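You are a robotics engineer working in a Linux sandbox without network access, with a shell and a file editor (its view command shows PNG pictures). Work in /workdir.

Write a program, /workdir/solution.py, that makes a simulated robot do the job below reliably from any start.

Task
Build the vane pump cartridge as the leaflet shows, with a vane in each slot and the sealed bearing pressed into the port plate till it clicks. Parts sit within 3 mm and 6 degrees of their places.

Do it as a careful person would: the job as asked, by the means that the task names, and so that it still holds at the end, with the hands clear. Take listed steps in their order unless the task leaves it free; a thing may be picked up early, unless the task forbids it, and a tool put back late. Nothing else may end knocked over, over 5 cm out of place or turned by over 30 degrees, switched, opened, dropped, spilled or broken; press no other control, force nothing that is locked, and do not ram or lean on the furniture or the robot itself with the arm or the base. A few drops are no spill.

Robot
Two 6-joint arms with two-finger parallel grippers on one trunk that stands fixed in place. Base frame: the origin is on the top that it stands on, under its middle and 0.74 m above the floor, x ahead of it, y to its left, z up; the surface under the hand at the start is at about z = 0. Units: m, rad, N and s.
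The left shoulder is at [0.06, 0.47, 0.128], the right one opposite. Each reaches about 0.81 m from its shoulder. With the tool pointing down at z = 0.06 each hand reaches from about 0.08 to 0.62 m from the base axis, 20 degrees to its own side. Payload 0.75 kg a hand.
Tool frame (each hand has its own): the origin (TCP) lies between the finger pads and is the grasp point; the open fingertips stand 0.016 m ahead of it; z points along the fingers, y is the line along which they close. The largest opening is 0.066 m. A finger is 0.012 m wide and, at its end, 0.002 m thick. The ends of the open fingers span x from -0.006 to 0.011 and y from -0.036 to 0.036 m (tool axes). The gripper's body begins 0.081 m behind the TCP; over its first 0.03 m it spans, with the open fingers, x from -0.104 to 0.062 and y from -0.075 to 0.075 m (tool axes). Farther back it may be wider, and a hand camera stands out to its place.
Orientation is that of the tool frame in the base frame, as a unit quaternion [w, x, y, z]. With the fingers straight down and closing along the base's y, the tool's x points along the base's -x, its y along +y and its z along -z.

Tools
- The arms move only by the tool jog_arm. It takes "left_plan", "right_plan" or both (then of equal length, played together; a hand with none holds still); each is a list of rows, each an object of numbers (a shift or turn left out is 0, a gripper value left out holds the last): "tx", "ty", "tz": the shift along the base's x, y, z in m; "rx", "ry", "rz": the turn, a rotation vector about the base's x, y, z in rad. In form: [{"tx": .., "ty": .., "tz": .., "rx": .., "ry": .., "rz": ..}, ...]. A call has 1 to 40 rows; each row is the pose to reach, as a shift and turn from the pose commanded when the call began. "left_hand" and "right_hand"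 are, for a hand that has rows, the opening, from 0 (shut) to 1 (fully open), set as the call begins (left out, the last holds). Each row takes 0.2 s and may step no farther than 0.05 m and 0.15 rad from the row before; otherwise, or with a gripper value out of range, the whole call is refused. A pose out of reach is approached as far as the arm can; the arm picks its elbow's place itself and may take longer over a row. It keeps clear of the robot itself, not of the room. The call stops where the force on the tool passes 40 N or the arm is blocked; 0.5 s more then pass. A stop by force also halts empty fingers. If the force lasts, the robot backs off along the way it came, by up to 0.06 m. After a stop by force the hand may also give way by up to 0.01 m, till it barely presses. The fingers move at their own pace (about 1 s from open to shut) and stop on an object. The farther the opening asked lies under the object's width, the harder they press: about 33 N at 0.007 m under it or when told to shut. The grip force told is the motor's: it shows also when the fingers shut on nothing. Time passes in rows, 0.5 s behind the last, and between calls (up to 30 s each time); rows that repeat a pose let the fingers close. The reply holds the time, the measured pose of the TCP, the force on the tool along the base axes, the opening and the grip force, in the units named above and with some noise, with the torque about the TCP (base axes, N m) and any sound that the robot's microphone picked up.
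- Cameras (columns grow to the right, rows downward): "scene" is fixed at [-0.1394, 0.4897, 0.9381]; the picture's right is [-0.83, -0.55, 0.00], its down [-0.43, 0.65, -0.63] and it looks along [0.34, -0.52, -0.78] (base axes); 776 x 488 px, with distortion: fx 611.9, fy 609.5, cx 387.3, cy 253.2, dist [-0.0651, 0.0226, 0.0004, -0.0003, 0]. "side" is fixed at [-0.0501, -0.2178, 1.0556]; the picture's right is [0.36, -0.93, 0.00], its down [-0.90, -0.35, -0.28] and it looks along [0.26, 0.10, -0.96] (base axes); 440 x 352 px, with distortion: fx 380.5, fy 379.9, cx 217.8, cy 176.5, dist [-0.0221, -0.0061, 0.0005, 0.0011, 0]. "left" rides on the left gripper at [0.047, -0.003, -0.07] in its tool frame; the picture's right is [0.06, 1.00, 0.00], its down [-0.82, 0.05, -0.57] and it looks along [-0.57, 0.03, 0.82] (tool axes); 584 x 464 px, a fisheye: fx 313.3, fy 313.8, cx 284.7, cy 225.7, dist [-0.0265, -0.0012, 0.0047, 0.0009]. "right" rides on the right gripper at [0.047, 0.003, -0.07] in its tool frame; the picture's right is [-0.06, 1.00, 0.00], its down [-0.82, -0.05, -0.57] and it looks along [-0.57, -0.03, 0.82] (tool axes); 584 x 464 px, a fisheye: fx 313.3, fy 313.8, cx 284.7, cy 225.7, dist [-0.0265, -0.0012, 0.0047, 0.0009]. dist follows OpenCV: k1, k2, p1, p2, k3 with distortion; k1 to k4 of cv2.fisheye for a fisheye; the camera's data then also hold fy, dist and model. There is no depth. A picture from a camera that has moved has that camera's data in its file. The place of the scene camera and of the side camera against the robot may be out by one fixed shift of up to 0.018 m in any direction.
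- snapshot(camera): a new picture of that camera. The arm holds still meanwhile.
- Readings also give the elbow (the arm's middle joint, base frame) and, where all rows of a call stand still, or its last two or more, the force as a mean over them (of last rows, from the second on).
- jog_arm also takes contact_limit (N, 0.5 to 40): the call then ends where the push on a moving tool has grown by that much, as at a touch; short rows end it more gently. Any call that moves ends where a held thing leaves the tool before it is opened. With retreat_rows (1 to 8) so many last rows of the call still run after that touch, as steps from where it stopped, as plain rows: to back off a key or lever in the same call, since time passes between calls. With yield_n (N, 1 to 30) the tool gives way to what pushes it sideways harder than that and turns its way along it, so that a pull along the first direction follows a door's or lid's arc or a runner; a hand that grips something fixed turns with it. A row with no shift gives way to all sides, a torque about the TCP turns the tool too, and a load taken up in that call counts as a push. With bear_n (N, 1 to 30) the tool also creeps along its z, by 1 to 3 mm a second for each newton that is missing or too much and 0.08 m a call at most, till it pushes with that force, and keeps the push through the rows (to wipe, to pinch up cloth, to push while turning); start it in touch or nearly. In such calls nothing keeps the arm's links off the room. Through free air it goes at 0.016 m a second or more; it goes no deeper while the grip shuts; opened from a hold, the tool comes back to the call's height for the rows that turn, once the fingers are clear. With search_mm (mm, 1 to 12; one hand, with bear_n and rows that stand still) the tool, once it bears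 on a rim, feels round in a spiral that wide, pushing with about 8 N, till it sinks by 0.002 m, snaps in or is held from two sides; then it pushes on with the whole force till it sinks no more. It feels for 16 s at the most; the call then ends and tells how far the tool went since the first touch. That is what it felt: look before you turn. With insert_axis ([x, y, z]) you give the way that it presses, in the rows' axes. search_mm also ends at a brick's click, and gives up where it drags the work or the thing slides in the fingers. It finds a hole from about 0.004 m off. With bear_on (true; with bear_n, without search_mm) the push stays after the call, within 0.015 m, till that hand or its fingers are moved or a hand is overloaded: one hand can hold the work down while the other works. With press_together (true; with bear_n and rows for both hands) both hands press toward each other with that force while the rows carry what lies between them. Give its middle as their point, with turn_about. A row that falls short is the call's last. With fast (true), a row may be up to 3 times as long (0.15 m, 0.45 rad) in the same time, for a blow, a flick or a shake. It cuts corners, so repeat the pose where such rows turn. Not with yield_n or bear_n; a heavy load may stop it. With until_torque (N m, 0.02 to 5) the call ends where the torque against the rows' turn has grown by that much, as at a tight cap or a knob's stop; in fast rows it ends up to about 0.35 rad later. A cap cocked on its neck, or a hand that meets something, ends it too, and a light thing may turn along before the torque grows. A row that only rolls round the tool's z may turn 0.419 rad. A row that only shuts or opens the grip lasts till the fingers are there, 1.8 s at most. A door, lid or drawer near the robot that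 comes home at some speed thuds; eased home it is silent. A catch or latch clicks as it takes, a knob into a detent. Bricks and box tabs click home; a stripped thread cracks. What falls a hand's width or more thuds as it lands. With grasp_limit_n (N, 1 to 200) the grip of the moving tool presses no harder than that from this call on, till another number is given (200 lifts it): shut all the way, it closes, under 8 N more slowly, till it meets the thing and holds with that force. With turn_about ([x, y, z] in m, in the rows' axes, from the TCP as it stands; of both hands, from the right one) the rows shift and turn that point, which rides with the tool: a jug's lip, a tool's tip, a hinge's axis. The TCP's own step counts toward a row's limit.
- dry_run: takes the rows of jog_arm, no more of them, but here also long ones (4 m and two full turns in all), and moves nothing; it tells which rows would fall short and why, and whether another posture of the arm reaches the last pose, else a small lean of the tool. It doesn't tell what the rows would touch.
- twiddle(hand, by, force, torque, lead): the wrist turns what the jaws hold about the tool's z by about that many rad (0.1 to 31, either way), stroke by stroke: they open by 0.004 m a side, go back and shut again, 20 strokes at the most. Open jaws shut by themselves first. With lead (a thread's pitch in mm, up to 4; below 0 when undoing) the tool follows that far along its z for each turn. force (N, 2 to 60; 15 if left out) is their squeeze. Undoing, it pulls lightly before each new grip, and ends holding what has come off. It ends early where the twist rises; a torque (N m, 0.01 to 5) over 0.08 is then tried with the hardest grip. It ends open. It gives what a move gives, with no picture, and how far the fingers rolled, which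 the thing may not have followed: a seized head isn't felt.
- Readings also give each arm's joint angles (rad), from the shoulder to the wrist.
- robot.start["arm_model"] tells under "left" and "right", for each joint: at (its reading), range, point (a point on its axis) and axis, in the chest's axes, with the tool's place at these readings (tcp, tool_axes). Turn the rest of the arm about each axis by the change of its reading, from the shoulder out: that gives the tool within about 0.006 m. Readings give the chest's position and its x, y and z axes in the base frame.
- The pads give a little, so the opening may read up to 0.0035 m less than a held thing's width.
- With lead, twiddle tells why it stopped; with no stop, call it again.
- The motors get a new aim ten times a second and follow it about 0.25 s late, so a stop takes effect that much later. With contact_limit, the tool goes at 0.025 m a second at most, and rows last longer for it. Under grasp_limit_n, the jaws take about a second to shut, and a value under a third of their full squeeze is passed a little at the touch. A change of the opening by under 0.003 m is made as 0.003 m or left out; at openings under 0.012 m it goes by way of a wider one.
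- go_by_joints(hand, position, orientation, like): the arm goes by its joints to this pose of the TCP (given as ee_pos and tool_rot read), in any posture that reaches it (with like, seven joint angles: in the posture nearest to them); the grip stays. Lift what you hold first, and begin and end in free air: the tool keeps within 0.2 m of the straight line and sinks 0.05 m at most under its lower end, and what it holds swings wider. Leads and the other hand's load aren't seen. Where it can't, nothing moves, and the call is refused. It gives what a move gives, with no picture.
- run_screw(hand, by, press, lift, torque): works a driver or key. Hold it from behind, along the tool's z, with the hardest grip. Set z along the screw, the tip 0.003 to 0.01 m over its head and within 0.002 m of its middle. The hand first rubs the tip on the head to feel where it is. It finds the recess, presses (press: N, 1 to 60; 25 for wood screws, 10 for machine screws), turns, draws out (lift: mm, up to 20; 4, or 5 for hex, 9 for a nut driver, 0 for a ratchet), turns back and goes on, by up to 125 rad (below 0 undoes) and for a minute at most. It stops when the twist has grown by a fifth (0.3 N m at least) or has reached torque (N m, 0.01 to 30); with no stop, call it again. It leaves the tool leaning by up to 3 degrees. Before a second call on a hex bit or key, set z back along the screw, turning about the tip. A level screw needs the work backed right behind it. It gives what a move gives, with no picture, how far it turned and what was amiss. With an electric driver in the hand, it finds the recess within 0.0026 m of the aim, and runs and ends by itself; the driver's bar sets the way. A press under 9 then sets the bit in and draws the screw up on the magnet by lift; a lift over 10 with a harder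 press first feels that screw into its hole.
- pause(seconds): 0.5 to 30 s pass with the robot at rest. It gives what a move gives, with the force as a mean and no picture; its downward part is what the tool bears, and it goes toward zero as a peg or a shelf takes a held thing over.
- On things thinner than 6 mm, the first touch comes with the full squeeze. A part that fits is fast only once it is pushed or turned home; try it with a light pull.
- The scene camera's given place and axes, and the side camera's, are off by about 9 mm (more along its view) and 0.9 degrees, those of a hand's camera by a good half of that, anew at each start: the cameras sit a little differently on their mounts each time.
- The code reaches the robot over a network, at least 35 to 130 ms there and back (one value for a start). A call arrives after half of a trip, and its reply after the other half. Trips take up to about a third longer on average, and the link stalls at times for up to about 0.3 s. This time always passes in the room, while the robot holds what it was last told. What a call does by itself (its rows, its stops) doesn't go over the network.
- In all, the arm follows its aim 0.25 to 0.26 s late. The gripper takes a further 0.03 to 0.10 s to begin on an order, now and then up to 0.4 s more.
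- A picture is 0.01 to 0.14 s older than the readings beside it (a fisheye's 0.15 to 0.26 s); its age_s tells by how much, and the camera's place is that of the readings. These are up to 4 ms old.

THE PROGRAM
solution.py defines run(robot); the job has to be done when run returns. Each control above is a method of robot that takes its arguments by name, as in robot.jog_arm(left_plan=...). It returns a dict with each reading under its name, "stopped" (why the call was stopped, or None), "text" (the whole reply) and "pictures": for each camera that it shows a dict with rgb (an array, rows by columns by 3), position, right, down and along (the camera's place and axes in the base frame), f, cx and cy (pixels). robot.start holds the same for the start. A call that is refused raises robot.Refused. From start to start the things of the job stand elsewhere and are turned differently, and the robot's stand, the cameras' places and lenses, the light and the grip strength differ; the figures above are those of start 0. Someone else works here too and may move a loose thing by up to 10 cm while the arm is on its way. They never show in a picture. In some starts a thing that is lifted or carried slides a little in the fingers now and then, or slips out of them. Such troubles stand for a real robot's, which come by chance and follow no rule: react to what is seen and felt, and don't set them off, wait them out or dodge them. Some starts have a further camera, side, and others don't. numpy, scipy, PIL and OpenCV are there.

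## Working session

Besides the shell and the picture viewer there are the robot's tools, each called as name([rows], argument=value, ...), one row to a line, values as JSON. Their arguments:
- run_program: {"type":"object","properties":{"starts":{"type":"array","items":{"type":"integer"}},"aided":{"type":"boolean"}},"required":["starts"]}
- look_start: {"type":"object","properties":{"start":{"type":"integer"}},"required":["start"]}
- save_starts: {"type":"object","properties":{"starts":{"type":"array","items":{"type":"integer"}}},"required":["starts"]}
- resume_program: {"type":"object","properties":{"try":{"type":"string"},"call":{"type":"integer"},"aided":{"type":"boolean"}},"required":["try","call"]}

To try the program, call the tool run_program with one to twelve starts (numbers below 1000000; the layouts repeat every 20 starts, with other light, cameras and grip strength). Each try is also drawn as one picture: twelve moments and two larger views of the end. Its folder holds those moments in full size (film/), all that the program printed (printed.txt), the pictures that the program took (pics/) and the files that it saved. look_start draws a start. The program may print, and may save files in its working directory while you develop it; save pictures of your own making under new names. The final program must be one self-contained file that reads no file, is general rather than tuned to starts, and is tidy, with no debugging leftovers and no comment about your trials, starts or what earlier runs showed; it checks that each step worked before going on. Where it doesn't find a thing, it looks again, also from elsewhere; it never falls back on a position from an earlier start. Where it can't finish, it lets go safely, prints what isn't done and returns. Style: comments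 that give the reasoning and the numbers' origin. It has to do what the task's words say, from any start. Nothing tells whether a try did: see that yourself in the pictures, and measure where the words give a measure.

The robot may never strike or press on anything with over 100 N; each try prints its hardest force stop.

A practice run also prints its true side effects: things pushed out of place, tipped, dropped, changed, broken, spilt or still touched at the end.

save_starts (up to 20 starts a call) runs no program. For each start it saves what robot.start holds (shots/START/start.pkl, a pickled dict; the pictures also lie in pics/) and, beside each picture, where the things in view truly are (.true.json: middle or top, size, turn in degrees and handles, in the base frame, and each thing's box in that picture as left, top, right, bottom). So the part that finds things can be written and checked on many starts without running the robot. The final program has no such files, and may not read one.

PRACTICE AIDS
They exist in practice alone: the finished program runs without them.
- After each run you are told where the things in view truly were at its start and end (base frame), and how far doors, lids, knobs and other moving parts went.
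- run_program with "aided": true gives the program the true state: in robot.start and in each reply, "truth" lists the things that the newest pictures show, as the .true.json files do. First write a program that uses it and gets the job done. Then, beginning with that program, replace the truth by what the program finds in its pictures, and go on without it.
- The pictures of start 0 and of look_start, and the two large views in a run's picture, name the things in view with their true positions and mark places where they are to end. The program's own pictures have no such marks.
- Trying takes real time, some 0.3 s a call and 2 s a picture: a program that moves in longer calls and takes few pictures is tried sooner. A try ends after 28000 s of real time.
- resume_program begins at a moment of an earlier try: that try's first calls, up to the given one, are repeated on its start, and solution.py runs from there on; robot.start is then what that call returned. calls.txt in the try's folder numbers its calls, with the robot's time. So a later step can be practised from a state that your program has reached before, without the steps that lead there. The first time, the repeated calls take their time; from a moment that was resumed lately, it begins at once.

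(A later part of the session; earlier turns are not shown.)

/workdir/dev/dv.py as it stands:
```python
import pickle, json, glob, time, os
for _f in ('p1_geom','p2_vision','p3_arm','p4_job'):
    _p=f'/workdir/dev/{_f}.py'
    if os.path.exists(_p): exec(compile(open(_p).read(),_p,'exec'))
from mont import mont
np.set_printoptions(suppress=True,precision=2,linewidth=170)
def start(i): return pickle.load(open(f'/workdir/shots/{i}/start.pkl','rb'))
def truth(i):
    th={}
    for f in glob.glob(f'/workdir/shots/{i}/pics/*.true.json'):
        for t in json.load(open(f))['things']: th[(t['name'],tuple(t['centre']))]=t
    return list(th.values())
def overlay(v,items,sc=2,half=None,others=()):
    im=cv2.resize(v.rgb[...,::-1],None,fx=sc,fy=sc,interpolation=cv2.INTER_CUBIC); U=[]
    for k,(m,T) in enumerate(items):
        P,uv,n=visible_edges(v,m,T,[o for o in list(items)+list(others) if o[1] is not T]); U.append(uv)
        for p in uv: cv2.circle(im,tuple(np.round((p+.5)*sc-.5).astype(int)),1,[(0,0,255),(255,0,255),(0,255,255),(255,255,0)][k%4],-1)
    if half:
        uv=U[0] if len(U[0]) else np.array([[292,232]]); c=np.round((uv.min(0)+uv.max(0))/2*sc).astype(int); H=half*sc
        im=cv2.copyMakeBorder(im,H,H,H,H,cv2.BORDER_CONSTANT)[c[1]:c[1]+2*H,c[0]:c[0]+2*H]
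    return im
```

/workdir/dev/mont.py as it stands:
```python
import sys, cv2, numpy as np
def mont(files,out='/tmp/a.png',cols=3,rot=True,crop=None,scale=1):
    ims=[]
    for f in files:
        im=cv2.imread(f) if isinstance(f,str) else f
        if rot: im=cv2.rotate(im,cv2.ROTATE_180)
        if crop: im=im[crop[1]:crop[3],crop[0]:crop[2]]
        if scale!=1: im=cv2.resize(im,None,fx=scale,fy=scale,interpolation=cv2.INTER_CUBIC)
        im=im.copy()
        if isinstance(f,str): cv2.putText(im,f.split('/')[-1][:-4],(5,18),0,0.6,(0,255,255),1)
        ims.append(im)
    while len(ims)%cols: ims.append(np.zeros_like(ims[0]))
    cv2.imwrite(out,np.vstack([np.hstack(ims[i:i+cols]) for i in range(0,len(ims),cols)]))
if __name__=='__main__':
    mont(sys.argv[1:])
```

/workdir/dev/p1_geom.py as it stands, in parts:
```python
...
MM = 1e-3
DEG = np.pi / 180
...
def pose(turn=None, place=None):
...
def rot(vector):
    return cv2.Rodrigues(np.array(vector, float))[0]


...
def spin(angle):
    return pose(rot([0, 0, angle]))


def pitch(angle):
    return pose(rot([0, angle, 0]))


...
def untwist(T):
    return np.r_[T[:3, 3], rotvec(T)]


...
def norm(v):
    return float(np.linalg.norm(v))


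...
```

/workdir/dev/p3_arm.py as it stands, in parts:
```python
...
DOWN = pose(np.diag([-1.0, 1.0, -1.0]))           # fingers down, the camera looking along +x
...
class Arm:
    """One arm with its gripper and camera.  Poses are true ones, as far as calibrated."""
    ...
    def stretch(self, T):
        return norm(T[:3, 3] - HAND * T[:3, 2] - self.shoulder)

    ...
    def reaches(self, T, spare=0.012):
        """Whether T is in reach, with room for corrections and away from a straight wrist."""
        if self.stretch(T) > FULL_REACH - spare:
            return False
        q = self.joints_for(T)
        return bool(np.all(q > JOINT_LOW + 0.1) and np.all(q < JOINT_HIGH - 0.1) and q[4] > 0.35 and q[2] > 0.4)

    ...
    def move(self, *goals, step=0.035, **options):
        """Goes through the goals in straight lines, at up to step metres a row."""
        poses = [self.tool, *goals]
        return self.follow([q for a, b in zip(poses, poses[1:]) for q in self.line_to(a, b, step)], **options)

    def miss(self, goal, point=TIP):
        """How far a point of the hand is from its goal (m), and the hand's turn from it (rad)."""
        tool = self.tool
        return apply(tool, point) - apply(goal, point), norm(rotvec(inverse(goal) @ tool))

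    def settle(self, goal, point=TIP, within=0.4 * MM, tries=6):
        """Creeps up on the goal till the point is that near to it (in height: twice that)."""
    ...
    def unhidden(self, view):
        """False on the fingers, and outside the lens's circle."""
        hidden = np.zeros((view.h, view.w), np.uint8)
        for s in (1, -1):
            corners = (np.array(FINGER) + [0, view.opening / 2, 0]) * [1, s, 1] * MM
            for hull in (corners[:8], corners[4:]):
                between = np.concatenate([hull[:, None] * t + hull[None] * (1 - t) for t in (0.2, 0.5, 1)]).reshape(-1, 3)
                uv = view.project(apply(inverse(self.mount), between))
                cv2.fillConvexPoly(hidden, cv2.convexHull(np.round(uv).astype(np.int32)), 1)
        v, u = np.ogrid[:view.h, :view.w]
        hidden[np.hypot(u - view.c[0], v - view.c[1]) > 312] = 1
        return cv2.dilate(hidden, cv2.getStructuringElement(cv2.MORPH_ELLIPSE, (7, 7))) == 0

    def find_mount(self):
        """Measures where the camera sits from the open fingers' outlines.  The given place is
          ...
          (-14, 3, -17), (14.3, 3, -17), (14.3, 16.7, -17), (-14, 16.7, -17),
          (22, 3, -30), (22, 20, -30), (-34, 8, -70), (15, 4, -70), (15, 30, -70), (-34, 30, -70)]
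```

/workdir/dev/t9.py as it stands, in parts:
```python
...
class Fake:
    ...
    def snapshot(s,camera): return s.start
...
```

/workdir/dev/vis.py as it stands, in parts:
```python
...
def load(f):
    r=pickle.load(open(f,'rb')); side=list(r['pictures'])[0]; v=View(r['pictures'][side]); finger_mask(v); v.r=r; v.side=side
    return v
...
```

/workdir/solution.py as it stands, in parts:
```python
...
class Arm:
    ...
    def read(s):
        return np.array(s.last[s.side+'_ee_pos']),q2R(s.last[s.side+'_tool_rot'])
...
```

View /workdir/start0/pics/000_scene.png

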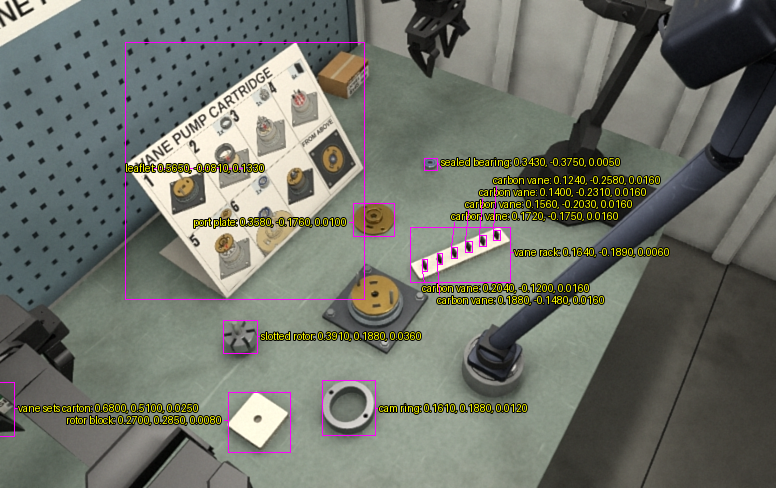

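```bash
cd /workdir; ls runs runs/004_start0 | head -60; cat dev/lib0.py; cat shots/0/pics/000_scene.true.json | head -c 3500; echo; python -c "
import pickle
s=pickle.load(open('shots/0/start.pkl','rb'))
print(s.keys()); print(s['text'][:3000])"
```

```text
runs:
002_start0
003_start0
004_start0

runs/004_start0:
calls.txt
film
film.png
h0.pkl
h0.png
h1.pkl
h1.png
h10.pkl
h10.png
h11.pkl
h11.png
h12.pkl
h12.png
h13.pkl
h13.png
h14.pkl
h14.png
h15.pkl
h15.png
h16.pkl
h16.png
h17.pkl
h17.png
h18.pkl
h18.png
h19.pkl
h19.png
h2.pkl
h2.png
h20.pkl
h20.png
h21.pkl
h21.png
h22.pkl
h22.png
h23.pkl
h23.png
h24.pkl
h24.png
h25.pkl
h25.png
h26.pkl
h26.png
h27.pkl
h27.png
h28.pkl
h28.png
h29.pkl
h29.png
h3.pkl
h3.png
h30.pkl
h30.png
h31.pkl
import numpy as np, cv2, pickle, time
from scipy.spatial.transform import Rotation as Rot
def q2R(q): return Rot.from_quat([q[1],q[2],q[3],q[0]]).as_matrix()
def R2q(R):
    q=Rot.from_matrix(R).as_quat(); return [q[3],q[0],q[1],q[2]]
def Rz(a): return Rot.from_rotvec([0,0,a]).as_matrix()
def Ry(a): return Rot.from_rotvec([0,a,0]).as_matrix()
def Rx(a): return Rot.from_rotvec([a,0,0]).as_matrix()
DOWN=np.diag([-1.,1,-1])
LOG=[]
class Arm:
    def __init__(s,robot,side):
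        s.r=robot; s.side=side; s.last=robot.start
        s.p,s.R=s.read()
    def read(s):
        return np.array(s.last[s.side+'_ee_pos']),q2R(s.last[s.side+'_tool_rot'])
    def rows(s,p,R,step=0.04,astep=0.12,hold=0):
        d=np.array(p)-s.p; w=Rot.from_matrix(R@s.R.T).as_rotvec()
        n=int(max(1,np.ceil(np.linalg.norm(d)/step),np.ceil(np.linalg.norm(w)/astep)))
        rows=[dict(zip(('tx','ty','tz','rx','ry','rz'),map(float,np.r_[d,w]*(i+1)/n))) for i in range(n)]
        return rows+[rows[-1]]*hold
    def move(s,p=None,R=None,hand=None,step=0.04,astep=0.12,hold=0,**kw):
        p=s.p if p is None else np.array(p,float); R=s.R if R is None else R
        a={s.side+'_plan':s.rows(p,R,step,astep,hold)}
        if hand is not None: a[s.side+'_hand']=hand
        s.last=s.r.jog_arm(**a,**kw)
        s.p,s.R=p,R
        pm,Rm=s.read()
        if np.linalg.norm(pm-p)>0.025:
            print('SHORT',s.last['text'][:300]); s.p,s.R=pm,Rm
        print(s.side,'t',s.last['clock'],'cmd',np.round(p,4),'err',np.round((pm-p)*1e3,1),'rot',np.round(np.degrees(Rot.from_matrix(Rm@R.T).as_rotvec()),2),'F',s.last[s.side+'_force'],'w',s.last[s.side+'_grip_width'],s.last[s.side+'_grip_force'],s.last['stopped'],list(s.last.get('pictures',{})))
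        return s.last
def snap(robot,cam,name,A=None):
    r=robot.snapshot(camera=cam)
    if A is not None: r={**A.last,**r,'cmd':(A.p.copy(),A.R.copy())}
    pickle.dump(r,open(name+'.pkl','wb'))
    cv2.imwrite(name+'.png',r['pictures'][cam]['rgb'][:,:,::-1])
    return r
{"time_s": 0.0, "things": [{"name": "cam ring", "centre": [0.161, 0.188, 0.012], "size": [0.084, 0.084, 0.024], "yaw": 87.0, "tilt": 0, "foot_top_z": [0.0, 0.024], "box": [322, 380, 375, 435]}, {"name": "slotted rotor", "centre": [0.391, 0.188, 0.036], "size": [0.054, 0.054, 0.072], "yaw": 44.0, "tilt": 0, "foot_top_z": [0.0, 0.072], "box": [223, 320, 257, 353]}, {"name": "carbon vane", "centre": [0.204, -0.12, 0.016], "size": [0.014, 0.005, 0.024], "yaw": -30.0, "tilt": 0, "foot_top_z": [0.004, 0.028], "box": [422, 259, 427, 271]}, {"name": "carbon vane", "centre": [0.188, -0.148, 0.016], "size": [0.014, 0.005, 0.024], "yaw": -30.0, "tilt": 0, "foot_top_z": [0.004, 0.028], "box": [437, 253, 442, 264]}, {"name": "carbon vane", "centre": [0.172, -0.175, 0.016], "size": [0.014, 0.005, 0.024], "yaw": -30.0, "tilt": 0, "foot_top_z": [0.004, 0.028], "box": [451, 247, 457, 258]}, {"name": "carbon vane", "centre": [0.156, -0.203, 0.016], "size": [0.014, 0.005, 0.024], "yaw": -30.0, "tilt": 0, "foot_top_z": [0.004, 0.028], "box": [465, 241, 472, 252]}, {"name": "carbon vane", "centre": [0.14, -0.231, 0.016], "size": [0.014, 0.005, 0.024], "yaw": -30.0, "tilt": 0, "foot_top_z": [0.004, 0.028], "box": [479, 235, 486, 246]}, {"name": "carbon vane", "centre": [0.124, -0.258, 0.016], "size": [0.014, 0.005, 0.024], "yaw": -30.0, "tilt": 0, "foot_top_z": [0.004, 0.028], "box": [493, 230, 500, 240]}, {"name": "port plate", "centre": [0.358, -0.176, 0.01], "size": [0.084, 0.084, 0.019], "yaw": 64.0, "tilt": 0, "foot_top_z":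 [0.0, 0.019], "box": [353, 203, 394, 236]}, {"name": "sealed bearing", "centre": [0.343, -0.375, 0.005], "size": [0.028, 0.028, 0.01], "yaw": -66.0, "tilt": 0, "foot_top_z": [0.0, 0.01], "box": [424, 158, 437, 170]}, {"name": "rotor block", "centre": [0.27, 0.285, 0.008], "size": [0.07, 0.07, 0.016], "yaw": -90.0, "tilt": 0, "foot_top_z": [0.0, 0.016], "box": [228, 392, 290, 452]}, {"name": "vane rack", "centre": [0.164, -0.189, 0.006], "size": [0.2, 0.04, 0.012], "yaw": -120.0, "tilt": 0, "foot_top_z": [0.0, 0.012], "box": [410, 227, 510, 282]}, {"name": "vane sets carton", "centre": [0.68, 0.51, 0.025], "size": [0.11, 0.08, 0.05], "yaw": -94.0, "tilt": 0, "foot_top_z": [0.0, 0.05], "box": [-22, 382, 14, 436]}, {"name": "leaflet", "centre": [0.565, -0.081, 0.133], "size": [0.42, 0.193, 0.265], "yaw": -92.0, "tilt": 0, "foot_top_z": [0.0, 0.265], "box": [125, 42, 364, 299]}]}
dict_keys(['stopped', 'text', 'clock', 'left_ee_pos', 'left_tool_rot', 'left_force', 'left_ft_torque', 'left_grip_width', 'left_grip_force', 'left_joint angles', 'left_elbow', 'right_ee_pos', 'right_tool_rot', 'right_force', 'right_ft_torque', 'right_grip_width', 'right_grip_force', 'right_joint angles', 'right_elbow', 'chest position', 'chest axes', 'pictures', 'arm_model'])
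clock: 0.0
left_ee_pos: [0.3954, 0.4702, 0.2715]
left_tool_rot: [-0.01, -0.002, 1.0, 0.002]
left_force: [0.0, -1.0, 0.1]
left_ft_torque: [0.01, -0.01, 0.01]
left_grip_width: 0.0659
left_grip_force: 0.0
left_joint angles: [0.002, -0.058, 0.0, 1.492, -0.003, 1.726, 0.003]
left_elbow: [0.1021, 0.47, 0.4309]
right_ee_pos: [0.3338, -0.3672, 0.2792]
right_tool_rot: [-0.008, 0.0, 1.0, -0.003]
right_force: [0.2, -0.2, 0.2]
right_ft_torque: [-0.04, 0.01, 0.04]
right_grip_width: 0.0659
right_grip_force: 0.1
right_joint angles: [0.36, -0.199, 0.0, 1.62, 0.002, 1.738, 0.358]
right_elbow: [0.059, -0.4699, 0.4341]
chest position: [0.0001, -0.0, 0.128]
chest axes: [[1.0, 0.0, 0.0], [0.0, 1.0, 0.0], [0.0, 0.0, 1.0]]
```

```bash
cd /workdir/dev; cat > t10.py <<'E'
from dv import *
fx=pickle.load(open('fixtures.pk','rb'))
L=np.array([.06,.47]);R=np.array([.06,-.47])
for i in range(20):
    th=truth(i); f=fx[i][:2,3]
    s=f"{i:2d} fix({f[0]:.2f},{f[1]:+.2f})[L{norm(f-L):.2f} R{norm(f-R):.2f}]"
    for n,k in (('cam ring','ring'),('slotted rotor','rot'),('port plate','pl'),('sealed bearing','be'),('vane rack','rack'),('rotor block','blk')):
        t=[t for t in th if t['name']==n]
        if not t: s+=f' {k} ?'; continue
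        t=t[0];p=np.array(t['centre'][:2])
        s+=f" {k}({p[0]:.2f},{p[1]:+.2f})"+(f"[L{norm(p-L):.2f} R{norm(p-R):.2f}]" if k!='blk' else '')+(f"t{t['tilt']}" if t['tilt'] else '')+(f"y{t['yaw']:.0f}" if k=='rack' else '')
    t=[t for t in th if t['name']=='leaflet'][0]
    s+=f" leaf({t['centre'][0]:.2f},{t['centre'][1]:+.2f},{t['yaw']:.0f})"
    print(s)
E
python t10.py
```

```text
 0 fix(0.22,-0.02)[L0.52 R0.48] ring(0.16,+0.19)[L0.30 R0.67] rot(0.39,+0.19)[L0.43 R0.74] pl(0.36,-0.18)[L0.71 R0.42] be(0.34,-0.38)[L0.89 R0.30] rack(0.16,-0.19)[L0.67 R0.30]y-120 blk(0.27,+0.28) leaf(0.56,-0.08,-92)
 1 fix(0.29,+0.08)[L0.46 R0.60] ring(0.34,+0.20)[L0.39 R0.73] rot(0.18,+0.05)[L0.44 R0.54] pl(0.38,-0.09)[L0.64 R0.49] be(0.42,-0.33)[L0.88 R0.39] rack(0.26,-0.20)[L0.70 R0.33]y-101 blk(0.32,+0.34) leaf(0.63,+0.14,-88)
 2 fix(0.27,+0.06)[L0.46 R0.57] ring(0.45,+0.18)[L0.48 R0.76] rot(0.35,+0.33)[L0.32 R0.85]t33 pl(0.26,+0.21)[L0.33 R0.71] be(0.14,+0.07)[L0.41 R0.54] rack(0.25,-0.17)[L0.67 R0.35]y-82 blk(0.27,+0.32) leaf(0.63,+0.14,-92)
 3 fix(0.25,-0.01)[L0.52 R0.50] ring(0.38,+0.17)[L0.44 R0.71] rot(0.09,+0.03)[L0.44 R0.50] pl(0.40,-0.03)[L0.61 R0.55] be(0.11,-0.20)[L0.67 R0.27] rack(0.23,-0.21)[L0.70 R0.31]y-66 blk(0.27,+0.28) leaf(0.59,+0.11,-92)
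 4 fix(0.26,+0.04)[L0.47 R0.55] ring(0.40,+0.20)[L0.44 R0.75] rot(0.18,+0.25)[L0.25 R0.73] pl(0.40,-0.10)[L0.67 R0.50] be(0.40,+0.05)[L0.54 R0.62] rack(0.28,-0.20)[L0.71 R0.35]y-102 blk(0.32,+0.34) leaf(0.59,-0.06,-89)Traceback (most recent call last):
  File "/workdir/dev/t10.py", line 12, in <module>
    t=[t for t in th if t['name']=='leaflet'][0]
      ~~~~~~~~~~~~~~~~~~~~~~~~~~~~~~~~~~~~~~~^^^
IndexError: list index out of range
```

```bash
cd /workdir/dev; cat > t10.py <<'E'
from dv import *
FX={0:(.24,0),3:(.24,0),5:(.24,-.1),11:(.29,-.05),13:(.24,.05),15:(.24,.1),19:(.29,.1),9:(.29,.15),12:(.29,.15),16:(.29,.15),17:(.29,.15),18:(.29,.15)}
L=np.array([.06,.47]);R=np.array([.06,-.47])
for i in range(20):
    th=truth(i); f=np.array(FX.get(i,(.29,.05)))
    s=f"{i:2d} fix({f[0]:.2f},{f[1]:+.2f})[{norm(f-L):.2f} {norm(f-R):.2f}]"
    for n,k in (('cam ring','ring'),('slotted rotor','rot'),('port plate','pl'),('sealed bearing','be'),('vane rack','rack')):
        t=[t for t in th if t['name']==n]
        if not t: s+=f' {k} ?'; continue
        t=t[0];p=np.array(t['centre'][:2])
        s+=f" {k}({p[0]:.2f},{p[1]:+.2f})"+(f"[{norm(p-L):.2f} {norm(p-R):.2f}]" if k!='blk' else '')+(f"t{t['tilt']}" if t['tilt'] else '')+(f"y{t['yaw']:.0f}" if k=='rack' else '')
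    for t in [t for t in th if t['name']=='leaflet'][:1]:
        s+=f" lf({t['centre'][0]:.2f},{t['centre'][1]:+.2f},{t['yaw']:.0f})"
    print(s)
E
python t10.py; echo "FX={0:(.24,0),3:(.24,0),5:(.24,-.1),11:(.29,-.05),13:(.24,.05),15:(.24,.1),19:(.29,.1),9:(.29,.15),12:(.29,.15),16:(.29,.15),17:(.29,.15),18:(.29,.15)}" >> dv.py
```

```text
 0 fix(0.24,+0.00)[0.50 0.50] ring(0.16,+0.19)[0.30 0.67] rot(0.39,+0.19)[0.43 0.74] pl(0.36,-0.18)[0.71 0.42] be(0.34,-0.38)[0.89 0.30] rack(0.16,-0.19)[0.67 0.30]y-120 lf(0.56,-0.08,-92)
 1 fix(0.29,+0.05)[0.48 0.57] ring(0.34,+0.20)[0.39 0.73] rot(0.18,+0.05)[0.44 0.54] pl(0.38,-0.09)[0.64 0.49] be(0.42,-0.33)[0.88 0.39] rack(0.26,-0.20)[0.70 0.33]y-101 lf(0.63,+0.14,-88)
 2 fix(0.29,+0.05)[0.48 0.57] ring(0.45,+0.18)[0.48 0.76] rot(0.35,+0.33)[0.32 0.85]t33 pl(0.26,+0.21)[0.33 0.71] be(0.14,+0.07)[0.41 0.54] rack(0.25,-0.17)[0.67 0.35]y-82 lf(0.63,+0.14,-92)
 3 fix(0.24,+0.00)[0.50 0.50] ring(0.38,+0.17)[0.44 0.71] rot(0.09,+0.03)[0.44 0.50] pl(0.40,-0.03)[0.61 0.55] be(0.11,-0.20)[0.67 0.27] rack(0.23,-0.21)[0.70 0.31]y-66 lf(0.59,+0.11,-92)
 4 fix(0.29,+0.05)[0.48 0.57] ring(0.40,+0.20)[0.44 0.75] rot(0.18,+0.25)[0.25 0.73] pl(0.40,-0.10)[0.67 0.50] be(0.40,+0.05)[0.54 0.62] rack(0.28,-0.20)[0.71 0.35]y-102 lf(0.59,-0.06,-89)
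 5 fix(0.24,-0.10)[0.60 0.41] ring(0.38,-0.08)[0.63 0.50] rot(0.38,+0.19)[0.43 0.73] pl(0.01,-0.14)[0.61 0.33] be(0.43,-0.20)[0.77 0.45] rack(0.20,-0.32)[0.80 0.21]y-55
 6 fix(0.29,+0.05)[0.48 0.57] ring(0.16,+0.12)[0.36 0.60] rot(0.40,+0.20)[0.43 0.75] pl(0.38,-0.14)[0.68 0.46] be(0.42,+0.06)[0.54 0.64] rack(0.15,-0.13)[0.61 0.35]y-103 lf(0.60,+0.18,-75)
 7 fix(0.29,+0.05)[0.48 0.57] ring(0.19,+0.19)[0.31 0.67] rot(0.44,+0.13)[0.51 0.71] pl(0.42,-0.09)[0.66 0.52] be(0.53,-0.16)[0.79 0.56] rack(0.12,-0.12)[0.59 0.36]y-112 lf(0.61,+0.12,-90)
 8 fix(0.29,+0.05)[0.48 0.57] ring(0.32,+0.22)[0.36 0.73] rot(0.38,+0.08)[0.51 0.64]t33 pl(0.40,-0.10)[0.66 0.50] be(0.15,-0.19)[0.67 0.29] rack(0.28,-0.21)[0.72 0.34]y-90 lf(0.59,+0.02,-93)
 9 fix(0.29,+0.15)[0.39 0.66] ring(0.44,+0.17)[0.48 0.74] rot(0.43,+0.38)[0.38 0.93] pl(0.42,-0.17)[0.74 0.47] be(0.41,+0.03)[0.56 0.61] rack(0.26,-0.07)[0.58 0.45]y-103 lf(0.67,+0.20,-86)
10 fix(0.29,+0.05)[0.48 0.57] ring(0.39,+0.20)[0.42 0.75] rot(0.16,+0.08)[0.41 0.55] pl(0.11,-0.10)[0.58 0.37] be(0.27,-0.36)[0.85 0.24] rack(0.22,-0.17)[0.66 0.35]y-101 lf(0.65,-0.04,-85)
11 fix(0.29,-0.05)[0.57 0.48] ring(0.38,+0.09)[0.50 0.65] rot(0.38,-0.07)[0.63 0.51] pl(0.06,-0.13)[0.60 0.34] be(0.31,-0.23)[0.75 0.35] rack(0.21,-0.17)[0.65 0.34]y-65
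12 fix(0.29,+0.15)[0.39 0.66] ring(0.22,+0.31)[0.22 0.80] rot(0.14,+0.10)[0.38 0.57] pl(0.42,+0.05)[0.55 0.63] be(0.21,-0.02)[0.52 0.47] rack(0.33,-0.11)[0.64 0.45]y-115 lf(0.62,+0.09,-82)
13 fix(0.24,+0.05)[0.46 0.55] ring(0.05,+0.21)[0.26 0.68] rot(0.28,+0.34)[0.26 0.84]t33 pl(0.38,+0.04)[0.54 0.60] be(0.35,-0.09)[0.63 0.48] rack(0.10,-0.16)[0.63 0.31]y-68 lf(0.62,+0.12,-89)
14 fix(0.29,+0.05)[0.48 0.57] ring(0.42,+0.16)[0.48 0.72] rot(0.22,+0.26)[0.27 0.75] pl(0.39,-0.08)[0.64 0.50] be(0.29,-0.29)[0.79 0.29] rack(0.14,-0.11)[0.58 0.37]y-64 lf(0.63,+0.13,-80)
15 fix(0.24,+0.10)[0.41 0.60] ring(0.39,+0.20)[0.43 0.74] rot(0.19,+0.26)[0.25 0.74] pl(0.38,-0.00)[0.57 0.57] be(0.33,-0.09)[0.62 0.46] rack(0.21,-0.16)[0.65 0.34]y-74 lf(0.60,+0.10,-83)
16 fix(0.29,+0.15)[0.39 0.66] ring(0.15,+0.05)[0.43 0.53] rot(0.44,+0.30)[0.42 0.86] pl(0.41,-0.12)[0.68 0.50] be(0.44,+0.01)[0.59 0.62] rack(0.27,-0.08)[0.59 0.44]y-107 lf(0.63,+0.02,-88)
17 fix(0.29,+0.15)[0.39 0.66] ring(0.33,+0.31)[0.31 0.82] rot(0.16,+0.10)[0.38 0.58] pl(0.45,+0.31)[0.42 0.87] be(0.12,+0.03)[0.44 0.51] rack(0.32,-0.10)[0.63 0.45]y-110 lf(0.63,+0.27,-95)
18 fix(0.29,+0.15)[0.39 0.66] ring(0.44,+0.20)[0.47 0.77] rot(0.14,+0.14)[0.34 0.61] pl(0.42,-0.02)[0.61 0.58] be(0.15,+0.07)[0.41 0.54] rack(0.19,-0.08)[0.56 0.41]y-65 lf(0.64,+0.13,-97)
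19 fix(0.29,+0.10)[0.44 0.61] ring(0.42,+0.23)[0.43 0.79] rot(0.24,+0.26)[0.28 0.75] pl(0.31,-0.31)[0.82 0.30] be(0.43,-0.00)[0.60 0.60] rack(0.15,-0.02)[0.50 0.46]y-56 lf(0.60,+0.08,-94)
```

```bash
cd /workdir/dev; python - <<'E'
s=open('p3_arm.py').read()
s=s.replace("(22, 3, -30), (22, 20, -30), (-34","(22, 3, -30), (23, 25, -27), (-34").replace("> 312] = 1","> 322] = 1")
open('p3_arm.py','w').write(s)
E
cat > e4.py <<'E'

import pickle, time
np.set_printoptions(suppress=True,precision=2,linewidth=170)
def keep(robot,arm,name):
    r=robot.snapshot(camera=arm.side); p=r['pictures'][arm.side]
    pickle.dump(dict(picture=p,side=arm.side,q=arm.q,opening=arm.opening,mount=arm.mount),open(name+'.pkl','wb'))
    cv2.imwrite(name+'.png',p['rgb'][:,:,::-1])
def report(arm,goal,tag):
    off,turn=arm.miss(goal)
    print(tag,'t',arm.reply['clock'],'miss',off/MM,'%.2f'%(turn/DEG),'sag',arm.sag_band[:,0]*1e3,'band',arm.sag_band[:,1]*1e3,arm.reply['stopped'])
def eye_pose(arm,target,yaw,down,dist,roll=0):
    # camera looks at target along heading yaw, 'down' degrees off the vertical; target shown 14 degrees off the middle
    R=spin(yaw)@pitch(-(down-21)*DEG)@DOWN@pose(rot([roll*DEG,0,0]))
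    ray=R[:3,:3]@np.array([-np.sin(21*DEG),0,np.cos(21*DEG)])
    return pose(R[:3,:3],np.array(target)-dist*ray-R[:3,:3]@arm.mount[:3,3])
def run(robot):
    X=np.array([.24,0,.04])
    for side in ('right','left'):
        arm=Arm(robot,side); home=arm.tool
        print(side,arm.find_mount(),untwist(arm.mount)[:3]/MM)
        h=np.arctan2(*(X-arm.shoulder)[1::-1])
        for k,(dy,down,dist,roll) in enumerate([(0,35,.26,0),(-50,25,.22,0),(50,25,.22,0),(0,50,.2,0),(0,15,.18,0),(-100,21,.19,0),(100,21,.19,0),(30,40,.2,15),(-30,40,.2,-15),(0,21,.25,0)]):
            T=eye_pose(arm,X,h+dy*DEG,down,dist,roll)
            print(k,T[:3,3],arm.stretch(T),arm.reaches(T))
            if not arm.reaches(T): continue
            arm.move(T,hold=2); report(arm,T,'move')
            keep(robot,arm,f'cal_{side}{k}')
        # small moves
        rng=np.random.default_rng(0)
        for k in range(10):
            G=pose(None,rng.normal(size=3)*[1.5,1.5,1.5]*MM)@T
            c=arm.reply['clock']
            arm.move(G,step=.012); report(arm,G,'small')
            ok=arm.settle(G); report(arm,G,f' settled {ok}')
        pts=dict(right=[(.358,-.176,.01),(.343,-.375,.005),(.164,-.189,.01)],left=[(.161,.188,.012),(.391,.188,.03),(.27,.285,.01)])[side]
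        for k,p in enumerate(pts):
            h=np.arctan2(*(np.array(p)-arm.shoulder)[1::-1])
            for j,(dy,down,dist) in enumerate([(0,25,.24),(40,21,.19)]):
                T=eye_pose(arm,p,h+dy*DEG,down,dist)
                arm.move(T,hold=2); report(arm,T,'move'); keep(robot,arm,f'part_{side}{k}{j}')
        if side=='right':
            for k,p in enumerate([(.585,-.13,.17),(.585,-.22,.17),(.53,-.22,.08)]):
                T=eye_pose(arm,p,0,60,.17)
                print('leaf',T[:3,3],arm.reaches(T))
                arm.move(T,hold=2); keep(robot,arm,f'leaf{k}')
            r=robot.dry_run(right_plan=[dict(tx=-.3,ty=.1,tz=0),dict(tx=-.45,ty=.22,tz=0.05),dict(tx=0,ty=.6,tz=0)])
            print({k:v for k,v in r.items() if k!='pictures'})
        arm.move(home,hold=2); report(arm,home,'home')
        print(arm.reply['text'])
E
cat p1_geom.py p2_vision.py p3_arm.py e4.py > ../solution.py
```

```text
(no output)
```

run_program(starts=[0])

```text
start 0: the program ran to its end; ended at 244 s after 185 calls; force stops 0; side effects: none; picture: runs/005_start0/film.png
truly, at the start (base frame, m): cam ring middle [0.161, 0.188, 0.012], turned 87.0 degrees; slotted rotor middle [0.391, 0.188, 0.036], turned 44.0 degrees; carbon vane middle [0.204, -0.12, 0.016], turned -30.0 degrees; carbon vane middle [0.188, -0.148, 0.016], turned -30.0 degrees; carbon vane middle [0.172, -0.175, 0.016], turned -30.0 degrees; carbon vane middle [0.156, -0.203, 0.016], turned -30.0 degrees; carbon vane middle [0.14, -0.231, 0.016], turned -30.0 degrees; carbon vane middle [0.124, -0.258, 0.016], turned -30.0 degrees; port plate middle [0.358, -0.176, 0.01], turned 64.0 degrees; sealed bearing middle [0.343, -0.375, 0.005], turned -66.0 degrees; rotor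 block middle [0.27, 0.285, 0.008], turned -90.0 degrees; vane rack middle [0.164, -0.189, 0.006], turned -120.0 degrees; vane sets carton middle [0.68, 0.51, 0.025], turned -94.0 degrees; leaflet middle [0.565, -0.081, 0.133], turned -92.0 degrees
truly, at the end (base frame, m): cam ring middle [0.161, 0.188, 0.012], turned 87.0 degrees; slotted rotor middle [0.391, 0.188, 0.036], turned 44.0 degrees; carbon vane middle [0.204, -0.12, 0.016], turned -30.0 degrees; carbon vane middle [0.188, -0.148, 0.016], turned -30.0 degrees; carbon vane middle [0.172, -0.175, 0.016], turned -30.0 degrees; carbon vane middle [0.156, -0.203, 0.016], turned -30.0 degrees; carbon vane middle [0.14, -0.231, 0.016], turned -30.0 degrees; carbon vane middle [0.124, -0.258, 0.016], turned -30.0 degrees; port plate middle [0.358, -0.176, 0.01], turned 64.0 degrees; sealed bearing middle [0.343, -0.375, 0.005], turned -66.0 degrees; rotor block middle [0.27, 0.285, 0.008], turned -90.0 degrees; vane sets carton middle [0.68, 0.51, 0.025], turned -94.0 degrees; vane rack middle [0.164, -0.189, 0.006], turned -120.0 degrees; leaflet middle [0.565, -0.081, 0.133], turned -92.0 degrees
alse t 209.4 miss [-0.54 -0.84  0.17] 0.14 sag [ -1.12  -4.93 -10.46   1.24   5.35  -0.37] band [ 5.63 13.04  8.93  1.84  1.49  4.85] None
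small t 210.3 miss [ 0.57 -0.68 -0.59] 0.36 sag [-1.08 -6.05 -9.91  1.93  6.92  3.18] band [ 5.62 13.16  8.99  1.92  1.32  4.26] None
 settled False t 216.4 miss [-1.59 -0.81  2.01] 0.36 sag [-1.15 -7.05 -8.74 -0.87  5.16  2.31] band [ 5.35 12.81  6.92  1.77  1.32  5.11] None
small t 217.3 miss [ 0.76  1.01 -0.22] 0.21 sag [-0.11 -7.05 -9.38 -0.62  4.19  2.13] band [ 5.59 12.81  6.64  1.67  1.17  5.02] None
 settled False t 223.0 miss [0.07 0.42 0.06] 0.18 sag [ -1.01  -5.48 -13.79  -0.55  10.24   1.3 ] band [ 5.42 12.33  7.97  1.74  1.3   5.05] None
move t 226.0 miss [ 0.17 -0.3   6.38] 0.77 sag [-0.66  8.1  -3.94 -0.69  0.15  2.98] band [ 5.42 12.3   7.99  1.74  1.32  5.05] None
move t 228.6 miss [-1.53  1.3  -2.67] 1.05 sag [-12.25   0.74  -5.24  10.41  -4.4  -15.33] band [ 5.37 11.93  8.05  2.46  1.34  4.26] None
move t 231.6 miss [ 2.96  0.86 -2.4 ] 0.48 sag [-1.17 -5.04 -5.97  1.62  3.32 -5.15] band [ 5.26 11.93  8.05  2.45  1.4   4.2 ] None
move t 234.2 miss [-1.63  0.81 -0.4 ] 0.81 sag [ -7.91  -2.27 -11.3   13.22   2.53 -10.78] band [ 4.58 11.94  8.08  1.33  1.39  3.79] None
move t 237.3 miss [-1.   -1.6   6.28] 1.31 sag [-5.73 16.3  -5.19  1.8  -2.47 -7.82] band [ 4.56 11.82  8.12  1.26  1.39  3.77] None
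move t 239.9 miss [-0.18  1.02 -3.17] 1.22 sag [-12.33   3.92  -3.57  13.55  -6.72 -13.83] band [ 4.09 10.95  8.01  0.5   1.69  3.42] None
home t 243.5 miss [ 2.86 -0.41 -2.81] 0.87 sag [-4.79 -1.58 -6.65 -0.34  5.76 -4.21] band [ 4.05 10.95  8.01  0.5   1.74  3.38] None
clock: 243.5
left_ee_pos: [0.3982, 0.47, 0.2687]
left_tool_rot: [-0.008, 0.0, 1.0, -0.005]
left_force: [-8.1, -1.2, -6.0]
left_mean force: [-8.99, -1.36, -6.2]
left_ft_torque: [0.05, -0.15, 0.11]
left_grip_width: 0.0659
left_grip_force: 0.1
left_joint angles: [-0.007, -0.052, 0.0, 1.497, 0.01, 1.714, -0.007]
left_elbow: [0.1041, 0.4702, 0.431]
right_ee_pos: [0.3317, -0.3663, 0.2905]
right_tool_rot: [0.002, -0.004, 1.0, 0.01]
right_force: [0.5, 0.0, 0.4]
right_mean force: [-0.06, 0.26, -0.1]
right_ft_torque: [0.01, -0.01, -0.02]
right_grip_width: 0.0659
right_grip_force: 0.1
right_joint angles: [0.354, -0.215, 0.0, 1.597, 0.017, 1.751, 0.347]
right_elbow: [0.0552, -0.4719, 0.4339]
left joints allow a turn about the tool's z of: [2.967, -2.967]
chest position: [0.0001, -0.0, 0.128]
chest axes: [[1.0, 0.0, 0.0], [0.0, 1.0, 0.0], [0.0, 0.0, 1.0]]
```

```bash
cd /workdir; head -c 11000 runs/005_start0/printed.txt
```

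```text
right True [ 55.42   7.87 -75.6 ]
0 [ 0.22 -0.07  0.19] 0.45814021483924305 True
move t 4.0 miss [-0.8  -2.3  -5.35] 1.04 sag [ 4.09 -4.37 -9.65 -7.95 -0.87 -0.43] band [5.09 7.9  6.22 2.18 2.52 3.01] None
1 [ 0.21 -0.02  0.17] 0.5259738903490364 True
move t 7.0 miss [ 0.44 -0.4  -1.26] 1.05 sag [ -2.87  -5.06 -13.39  10.03   1.1   -4.8 ] band [5.08 7.9  6.22 2.16 2.84 2.3 ] None
2 [ 0.26 -0.02  0.17] 0.5373839278929935 True
move t 11.6 miss [-1.41  0.91  0.24] 1.43 sag [  2.01 -10.37  -4.97  -6.16  -7.73   0.4 ] band [2.65 7.87 6.18 0.5  2.74 0.5 ] None
3 [ 0.22 -0.07  0.13] 0.38148796323057305 True
move t 15.0 miss [1.26 0.16 2.36] 0.82 sag [  6.47  -4.25  -8.54 -13.54   0.89  17.86] band [2.71 7.61 6.03 0.61 2.46 0.74] None
4 [ 0.25 -0.    0.13] 0.5629682316793926 True
move t 18.1 miss [ 0.   -0.81 -1.89] 0.81 sag [  4.12  -1.18 -20.06  -6.5    9.15   3.92] band [2.71 7.69 6.34 0.61 2.63 0.74] None
5 [ 0.23 -0.    0.14] 0.5418065677339102 True
move t 23.1 miss [ 1.07  1.05 -4.84] 1.64 sag [ -4.17 -15.93  -6.56  11.71  -1.49  -2.05] band [ 2.68 14.12 12.23  4.96  6.57  0.71] None
6 [0.25 0.01 0.14] 0.5560145502385845 True
move t 33.3 miss [-3.56  1.54  1.84] 2.29 sag [ -0.09 -30.54  22.39 -17.04 -30.99  -0.32] band [0.74 7.09 0.5  4.01 0.5  0.5 ] None
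7 [ 0.23 -0.05  0.14] 0.4156620748211812 True
move t 37.5 miss [ 3.08 -2.39  3.3 ] 1.57 sag [  8.83 -10.86   0.88 -17.01  -4.14  19.48] band [0.79 6.96 0.5  4.01 0.5  0.62] None
8 [ 0.22 -0.06  0.13] 0.4086062718157284 True
move t 40.9 miss [-4.8   0.73 -0.47] 0.62 sag [-5.95 -5.58 -9.36 -1.98  6.14 -1.39] band [2.75 7.68 0.5  6.91 1.85 0.52] None
9 [ 0.24 -0.03  0.2 ] 0.5411280300199617 True
move t 43.5 miss [ 3.88 -4.55 -1.48] 0.88 sag [  6.11   0.43 -23.61  -3.58   8.42  -3.33] band [2.83 7.68 0.63 6.92 1.85 0.53] None
small t 44.5 miss [-0.28 -0.08 -1.04] 0.45 sag [  4.54  -1.92 -22.37  -0.91   6.1   -1.49] band [2.75 7.58 0.57 6.79 1.75 0.5 ] None
 settled False t 50.5 miss [ 1.01  0.24 -0.46] 0.14 sag [  1.27 -11.73  -8.8   -6.25   3.58   2.91] band [ 4.8  10.45  5.48  2.63  0.5   1.78] None
small t 51.4 miss [-0.22  0.88  0.16] 0.23 sag [  1.47 -12.31  -7.6   -7.99   3.58   2.91] band [ 4.86 10.52  5.63  1.86  0.5   1.78] None
 settled True t 52.4 miss [ 0.03 -0.19  0.15] 0.32 sag [  1.47  -9.39 -11.89  -8.56   8.35   3.57] band [ 4.86 10.14  5.06  2.08  2.14  1.87] None
small t 53.3 miss [ 0.43 -2.22  0.46] 0.18 sag [  2.67  -5.61 -16.95  -7.52   9.09   3.3 ] band [ 4.52 12.16  7.79  1.93  2.25  2.01] None
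 settled False t 59.0 miss [1.03 0.28 0.16] 0.14 sag [  1.54  -8.68 -13.68  -5.94   6.77   3.85] band [ 4.9  11.52  8.24  0.97  2.98  2.69] None
small t 60.0 miss [ 2.32  0.87 -0.06] 0.21 sag [  4.69 -13.13  -6.46  -7.73   3.91   5.57] band [ 6.05 12.95  9.15  0.73  3.38  2.88] None
 settled False t 65.7 miss [-0.66 -0.36 -0.95] 0.14 sag [  4.18  -8.73 -12.02  -9.05  10.36   0.53] band [ 6.17 13.51 10.19  0.97  0.89  3.43] None
small t 66.7 miss [-1.11 -1.1  -3.01] 0.58 sag [  2.35  -9.05 -16.9   -6.64  11.4    1.3 ] band [ 5.88 13.47  7.62  0.66  0.52  3.72] None
 settled False t 72.5 miss [ 0.39  1.59 -1.51] 0.39 sag [  2.79  -9.82 -11.12  -4.58   3.88   4.09] band [ 5.85 11.32  3.51  0.68  0.5   3.29] None
small t 73.4 miss [ 0.2   1.47 -1.02] 0.29 sag [  3.54 -12.62  -8.63  -7.29   3.88   3.31] band [ 5.76 12.43  4.33  1.55  0.5   3.39] None
 settled True t 77.2 miss [-0.15 -0.1  -0.21] 0.28 sag [  2.9  -13.32  -4.87  -8.73   2.35   0.67] band [ 5.9  12.55  4.66  0.5   1.32  1.9 ] None
small t 78.2 miss [-0.18 -1.   -1.79] 0.27 sag [  3.36 -13.    -8.82  -9.05   3.42   0.31] band [ 5.82 12.65  5.82  0.5   1.72  2.01] None
 settled True t 80.1 miss [-0.01 -0.23 -0.11] 0.21 sag [  3.5  -11.19 -14.93  -8.17   7.09   2.15] band [ 5.88 12.95  6.88  0.7   2.39  2.63] None
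small t 81.1 miss [-0.59 -0.26  2.17] 0.21 sag [  3.37  -9.93 -13.01  -9.07   4.39   3.62] band [ 5.92 12.36  7.76  0.53  2.04  2.1 ] None
 settled False t 86.9 miss [0.03 0.44 2.67] 0.40 sag [  3.54 -10.7   -9.54  -6.68   5.96   3.94] band [ 6.   12.02  6.72  1.29  1.32  1.66] None
small t 87.8 miss [-1.18 -0.26 -2.05] 0.62 sag [  3.54 -14.02  -8.11  -7.89   2.04   2.32] band [ 6.   10.97  6.97  0.82  2.04  1.38] None
 settled False t 93.6 miss [1.21 0.05 0.01] 0.26 sag [  4.45 -10.09 -11.85  -8.44   8.45   5.04] band [ 5.94 11.01  6.1   1.07  1.36  2.45] None
small t 94.5 miss [-1.54  0.29 -0.71] 0.41 sag [  1.98 -12.5   -9.37  -6.93   4.75   2.87] band [ 4.83 12.22  7.17  0.78  0.66  1.91] None
 settled False t 100.5 miss [-0.37 -1.14 -0.81] 0.48 sag [  2.37 -10.71 -11.85  -6.27   6.12  -0.21] band [ 5.42 11.89  5.79  0.75  0.96  2.47] None
move t 103.2 miss [-1.24  0.59  5.52] 0.59 sag [-0.69  0.41 -7.25 -6.89 -1.43  3.01] band [ 5.42 11.86  5.8   0.75  0.99  2.47] None
move t 105.8 miss [ 0.32 -1.13 -4.66] 0.90 sag [  4.75 -11.24  -5.41 -12.73  -4.58   6.95] band [ 5.39 11.28  5.72  1.02  1.    2.45] None
move t 109.7 miss [ 0.17 -0.26  6.8 ] 1.58 sag [ 3.64 14.2  -4.72 -9.91 -3.89  9.08] band [ 5.39 11.15  5.72  1.04  1.01  2.47] None
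move t 112.3 miss [-1.47 -2.1  -5.65] 1.31 sag [12.5  -1.73 -6.89 -9.91 -5.95 15.6 ] band [ 5.36 10.34  5.82  1.04  1.11  1.97] None
move t 115.5 miss [-1.38  0.41  0.73] 0.20 sag [ 6.97  1.89 -7.58 -9.81 -5.44 10.25] band [ 5.32 10.34  5.82  1.04  1.12  1.93] None
move t 118.1 miss [-0.24  0.14 -0.98] 0.30 sag [  7.97  -1.85  -6.99 -12.74  -5.63   9.97] band [ 5.25 10.32  5.82  1.05  1.13  1.95] None
leaf [ 0.53 -0.14  0.23] True
leaf [ 0.53 -0.23  0.23] True
leaf [ 0.47 -0.23  0.14] True
{'stopped': None, 'text': "right hand would fall short: row 2, 3 (row 2: the arm would meet the robot's body; short by 0.062 m and 0.0 rad; no clear posture reaches the last pose from here)", 'right hand would fall short': "row 2, 3 (row 2: the arm would meet the robot's body; short by 0.062 m and 0.0 rad; no clear posture reaches the last pose from here)"}
home t 131.3 miss [-2.54  2.79  7.97] 1.45 sag [-3.03  4.42  0.13 -0.33 -0.98 -5.79] band [ 5.2  10.26  5.78  0.5   1.07  1.38] None
clock: 131.3
left_ee_pos: [0.3953, 0.4701, 0.2715]
left_tool_rot: [-0.01, -0.001, 1.0, 0.003]
left_force: [0.0, 0.0, -1.1]
left_mean force: [0.08, -0.08, 0.33]
left_ft_torque: [0.02, 0.0, -0.01]
left_grip_width: 0.0659
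left_grip_force: 0.0
left_joint angles: [0.003, -0.058, 0.0, 1.494, -0.005, 1.726, 0.003]
left_elbow: [0.1021, 0.47, 0.4309]
right_ee_pos: [0.3311, -0.3647, 0.2872]
right_tool_rot: [-0.003, -0.006, 1.0, 0.007]
right_force: [-1.3, 0.9, -4.5]
right_mean force: [-1.79, 0.88, -5.56]
right_ft_torque: [-0.06, -0.02, -0.1]
right_grip_width: 0.0659
right_grip_force: 0.1
right_joint angles: [0.361, -0.211, 0.0, 1.604, 0.016, 1.751, 0.351]
right_elbow: [0.056, -0.4721, 0.4342]
right joints allow a turn about the tool's z of: [2.618, -3.316]
chest position: [0.0001, -0.0, 0.128]
chest axes: [[1.0, 0.0, 0.0], [0.0, 1.0, 0.0], [0.0, 0.0, 1.0]]
left True [ 54.53   0.91 -72.8 ]
0 [0.21 0.07 0.2 ] 0.45821882339453607 True
move t 136.4 miss [-0.54  2.79 -4.64] 0.35 sag [  0.48   4.1  -19.74   1.34  11.03   3.45] band [5.01 8.07 6.32 1.98 2.32 2.94] None
1 [0.26 0.03 0.17] 0.5316637359357159 True
move t 139.4 miss [-0.96  0.04 -1.48] 1.38 sag [  6.48  -5.76  -9.53 -15.46  -1.58   5.83] band [4.16 8.06 6.31 0.5  0.55 2.94] None
2 [0.21 0.01 0.17] 0.532975743635509 True
move t 144.1 miss [ 1.69 -1.11  1.2 ] 1.61 sag [ 0.51 -7.81 -3.66  2.07 -1.73  5.63] band [1.37 8.04 6.27 0.5  0.55 2.84] None
3 [0.21 0.07 0.13] 0.3804464465802169 True
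move t 147.5 miss [-2.04  0.62  0.91] 0.62 sag [  0.45  -0.54 -11.37 -10.45   4.    10.43] band [1.37 7.71 5.92 0.5  0.5  2.77] None
4 [ 0.24 -0.    0.14] 0.5634037700414963 True
move t 150.5 miss [ 2.02  1.79 -1.67] 0.74 sag [  2.28   3.49 -23.86  -2.94  12.23   2.48] band [1.37 7.82 6.25 0.5  0.67 2.69] None
5 [0.25 0.   0.14] 0.5493448330449545 True
move t 155.9 miss [-3.11  0.01 -4.73] 2.36 sag [  3.16 -16.34  -0.49 -14.52 -16.54   2.44] band [ 1.37 18.73 19.11  0.5  14.81  2.7 ] None
6 [ 0.23 -0.01  0.14] 0.5509768203777183 True
move t 165.9 miss [3.89 1.87 4.34] 2.26 sag [ -1.31  -5.34  -7.99   9.42 -10.39  -0.65] band [ 0.5  17.73 18.43  0.5  14.29  1.3 ] None
7 [0.22 0.06 0.14] 0.4118843122428414 True
move t 169.7 miss [-1.94 -1.94  1.94] 1.64 sag [-10.52   7.81 -26.26  16.69  23.24 -20.49] band [ 0.55 17.72 18.42  0.53 14.27  1.39] None
8 [0.22 0.06 0.14] 0.4110707113480343 True
move t 173.2 miss [ 4.22  1.06 -1.29] 1.95 sag [  7.25  -6.18  -4.42 -12.67  -5.9   10.77] band [ 2.4  14.5  13.39  3.27  7.92  1.23] None
9 [0.23 0.03 0.2 ] 0.5416968392147293 True
move t 175.8 miss [-1.24 -2.11 -1.51] 0.63 sag [-1.14 -9.33 -4.52 -3.24  0.45  7.62] band [ 2.45 14.5  13.39  3.33  7.92  1.21] None
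small t 176.8 miss [-0.22 -0.12  4.22] 0.48 sag [-2.38 -6.33 -0.8  -1.29 -1.78  5.94] band [ 2.51 12.44 13.21  3.43  7.81  2.15] None
 settled False t 182.5 miss [ 0.31 -0.1  -0.46] 0.14 sag [ -2.49  -3.34 -17.02  -0.35   9.71  -1.55] band [ 2.43 11.82  7.23  0.5   0.5   2.62] None
small t 183.5 miss [0.33 0.18 0.06] 0.07 sag [ -2.49  -3.24 -17.08  -0.35   9.67  -1.79] band [ 2.43 11.85  7.24  0.5   0.52  2.73] None
 settled True t 183.5 miss [0.33 0.18 0.06] 0.07 sag [ -2.49  -3.24 -17.08  -0.35   9.67  -1.79] band [ 2.43 11.85  7.24  0.5   0.52  2.73] None
small t 184.4 miss [-0.05  0.24 -0.75] 0.14 sag [ -2.74  -1.8  -20.74  -0.35  12.89  -2.74] band [ 2.51 11.31  5.89  0.5   0.5   2.9 ] None
 settled True t 186.4 miss [-0.24  0.02  0.47] 0.44 sag [ -2.53  -2.89 -19.54  -1.52  11.12  -0.09] band [ 2.47 11.24  6.09  0.5   0.61  2.57] None
small t 187.3 miss [2.28 1.41 0.44] 0.14 sag [  0.84  -1.82 -20.46  -1.52  10.93   1.64] band [ 3.81 10.81  6.22  0.5   0.68  3.43] None
 settled True t 189.2 miss [ 0.17 -0.14 -0.15] 0.18 sag [  2.23  -2.23 -16.63  -1.22   8.44   1.68] band [ 4.14 10.9   7.25  0.5   1.16  3.44] None
small t 190.2 miss [-0.31 -0.87  0.67] 0.14 sag [  0.95  -4.6  -11.54  -0.26   4.84  -0.51] band [ 4.02 11.66  8.19  0.86  1.54  3.17] None
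 settled True t 192.1 miss [-0.31 -0.17 -0.23] 0.14 sag [-0.9  -6.7  -8.09  1.54  2.19 -3.68] band [ 4.79 12.03  8.65  1.17  1.83  4.36] None
small t 193.1 miss [-0.01  0.75 -0.03] 0.18 sag [ -0.44  -3.74 -12.74   1.24   5.4   -3.99] band [ 4.73 13.28 10.79  1.14  3.49  4.4 ] None
 settled False t 198.8 miss [ 0.49 -0.15  0.17] 0.18 sag [ 2.17 -4.77 -8.38 -2.83  6.   -0.33] band [ 5.23 12.83  9.85  2.24  3.55  4.83] None
small t 199.7 miss [-0.87  0.64 -1.99] 0.55 sag [  0.15  -5.46 -10.9    0.26   6.     0.51] band [ 6.37 13.13  8.6   1.87  3.55  4.68] None
 settled True t 202.7 miss [-0.   -0.   -0.51] 0.12 sag [  0.15  -5.45 -11.12   0.41   3.21   1.13] band [ 5.92 13.18  7.99  0.73  1.63  5.12] None
small t 203.6 miss [ 0.15  0.53 -0.83] 0.16 sag [  0.76  -2.74 -17.17   0.08   8.14   1.93] band [ 5.84 14.18  9.72  0.69  2.98  5.  ] None
 settled False t 209.4 miss [-0.54 -0.84  0.17] 0.14 sag [ -1.12  -4.93 -10.46   1.24   5.35  -0.37] band [ 5.63 13.04  8.93  1.84  1.49  4.85] None
```

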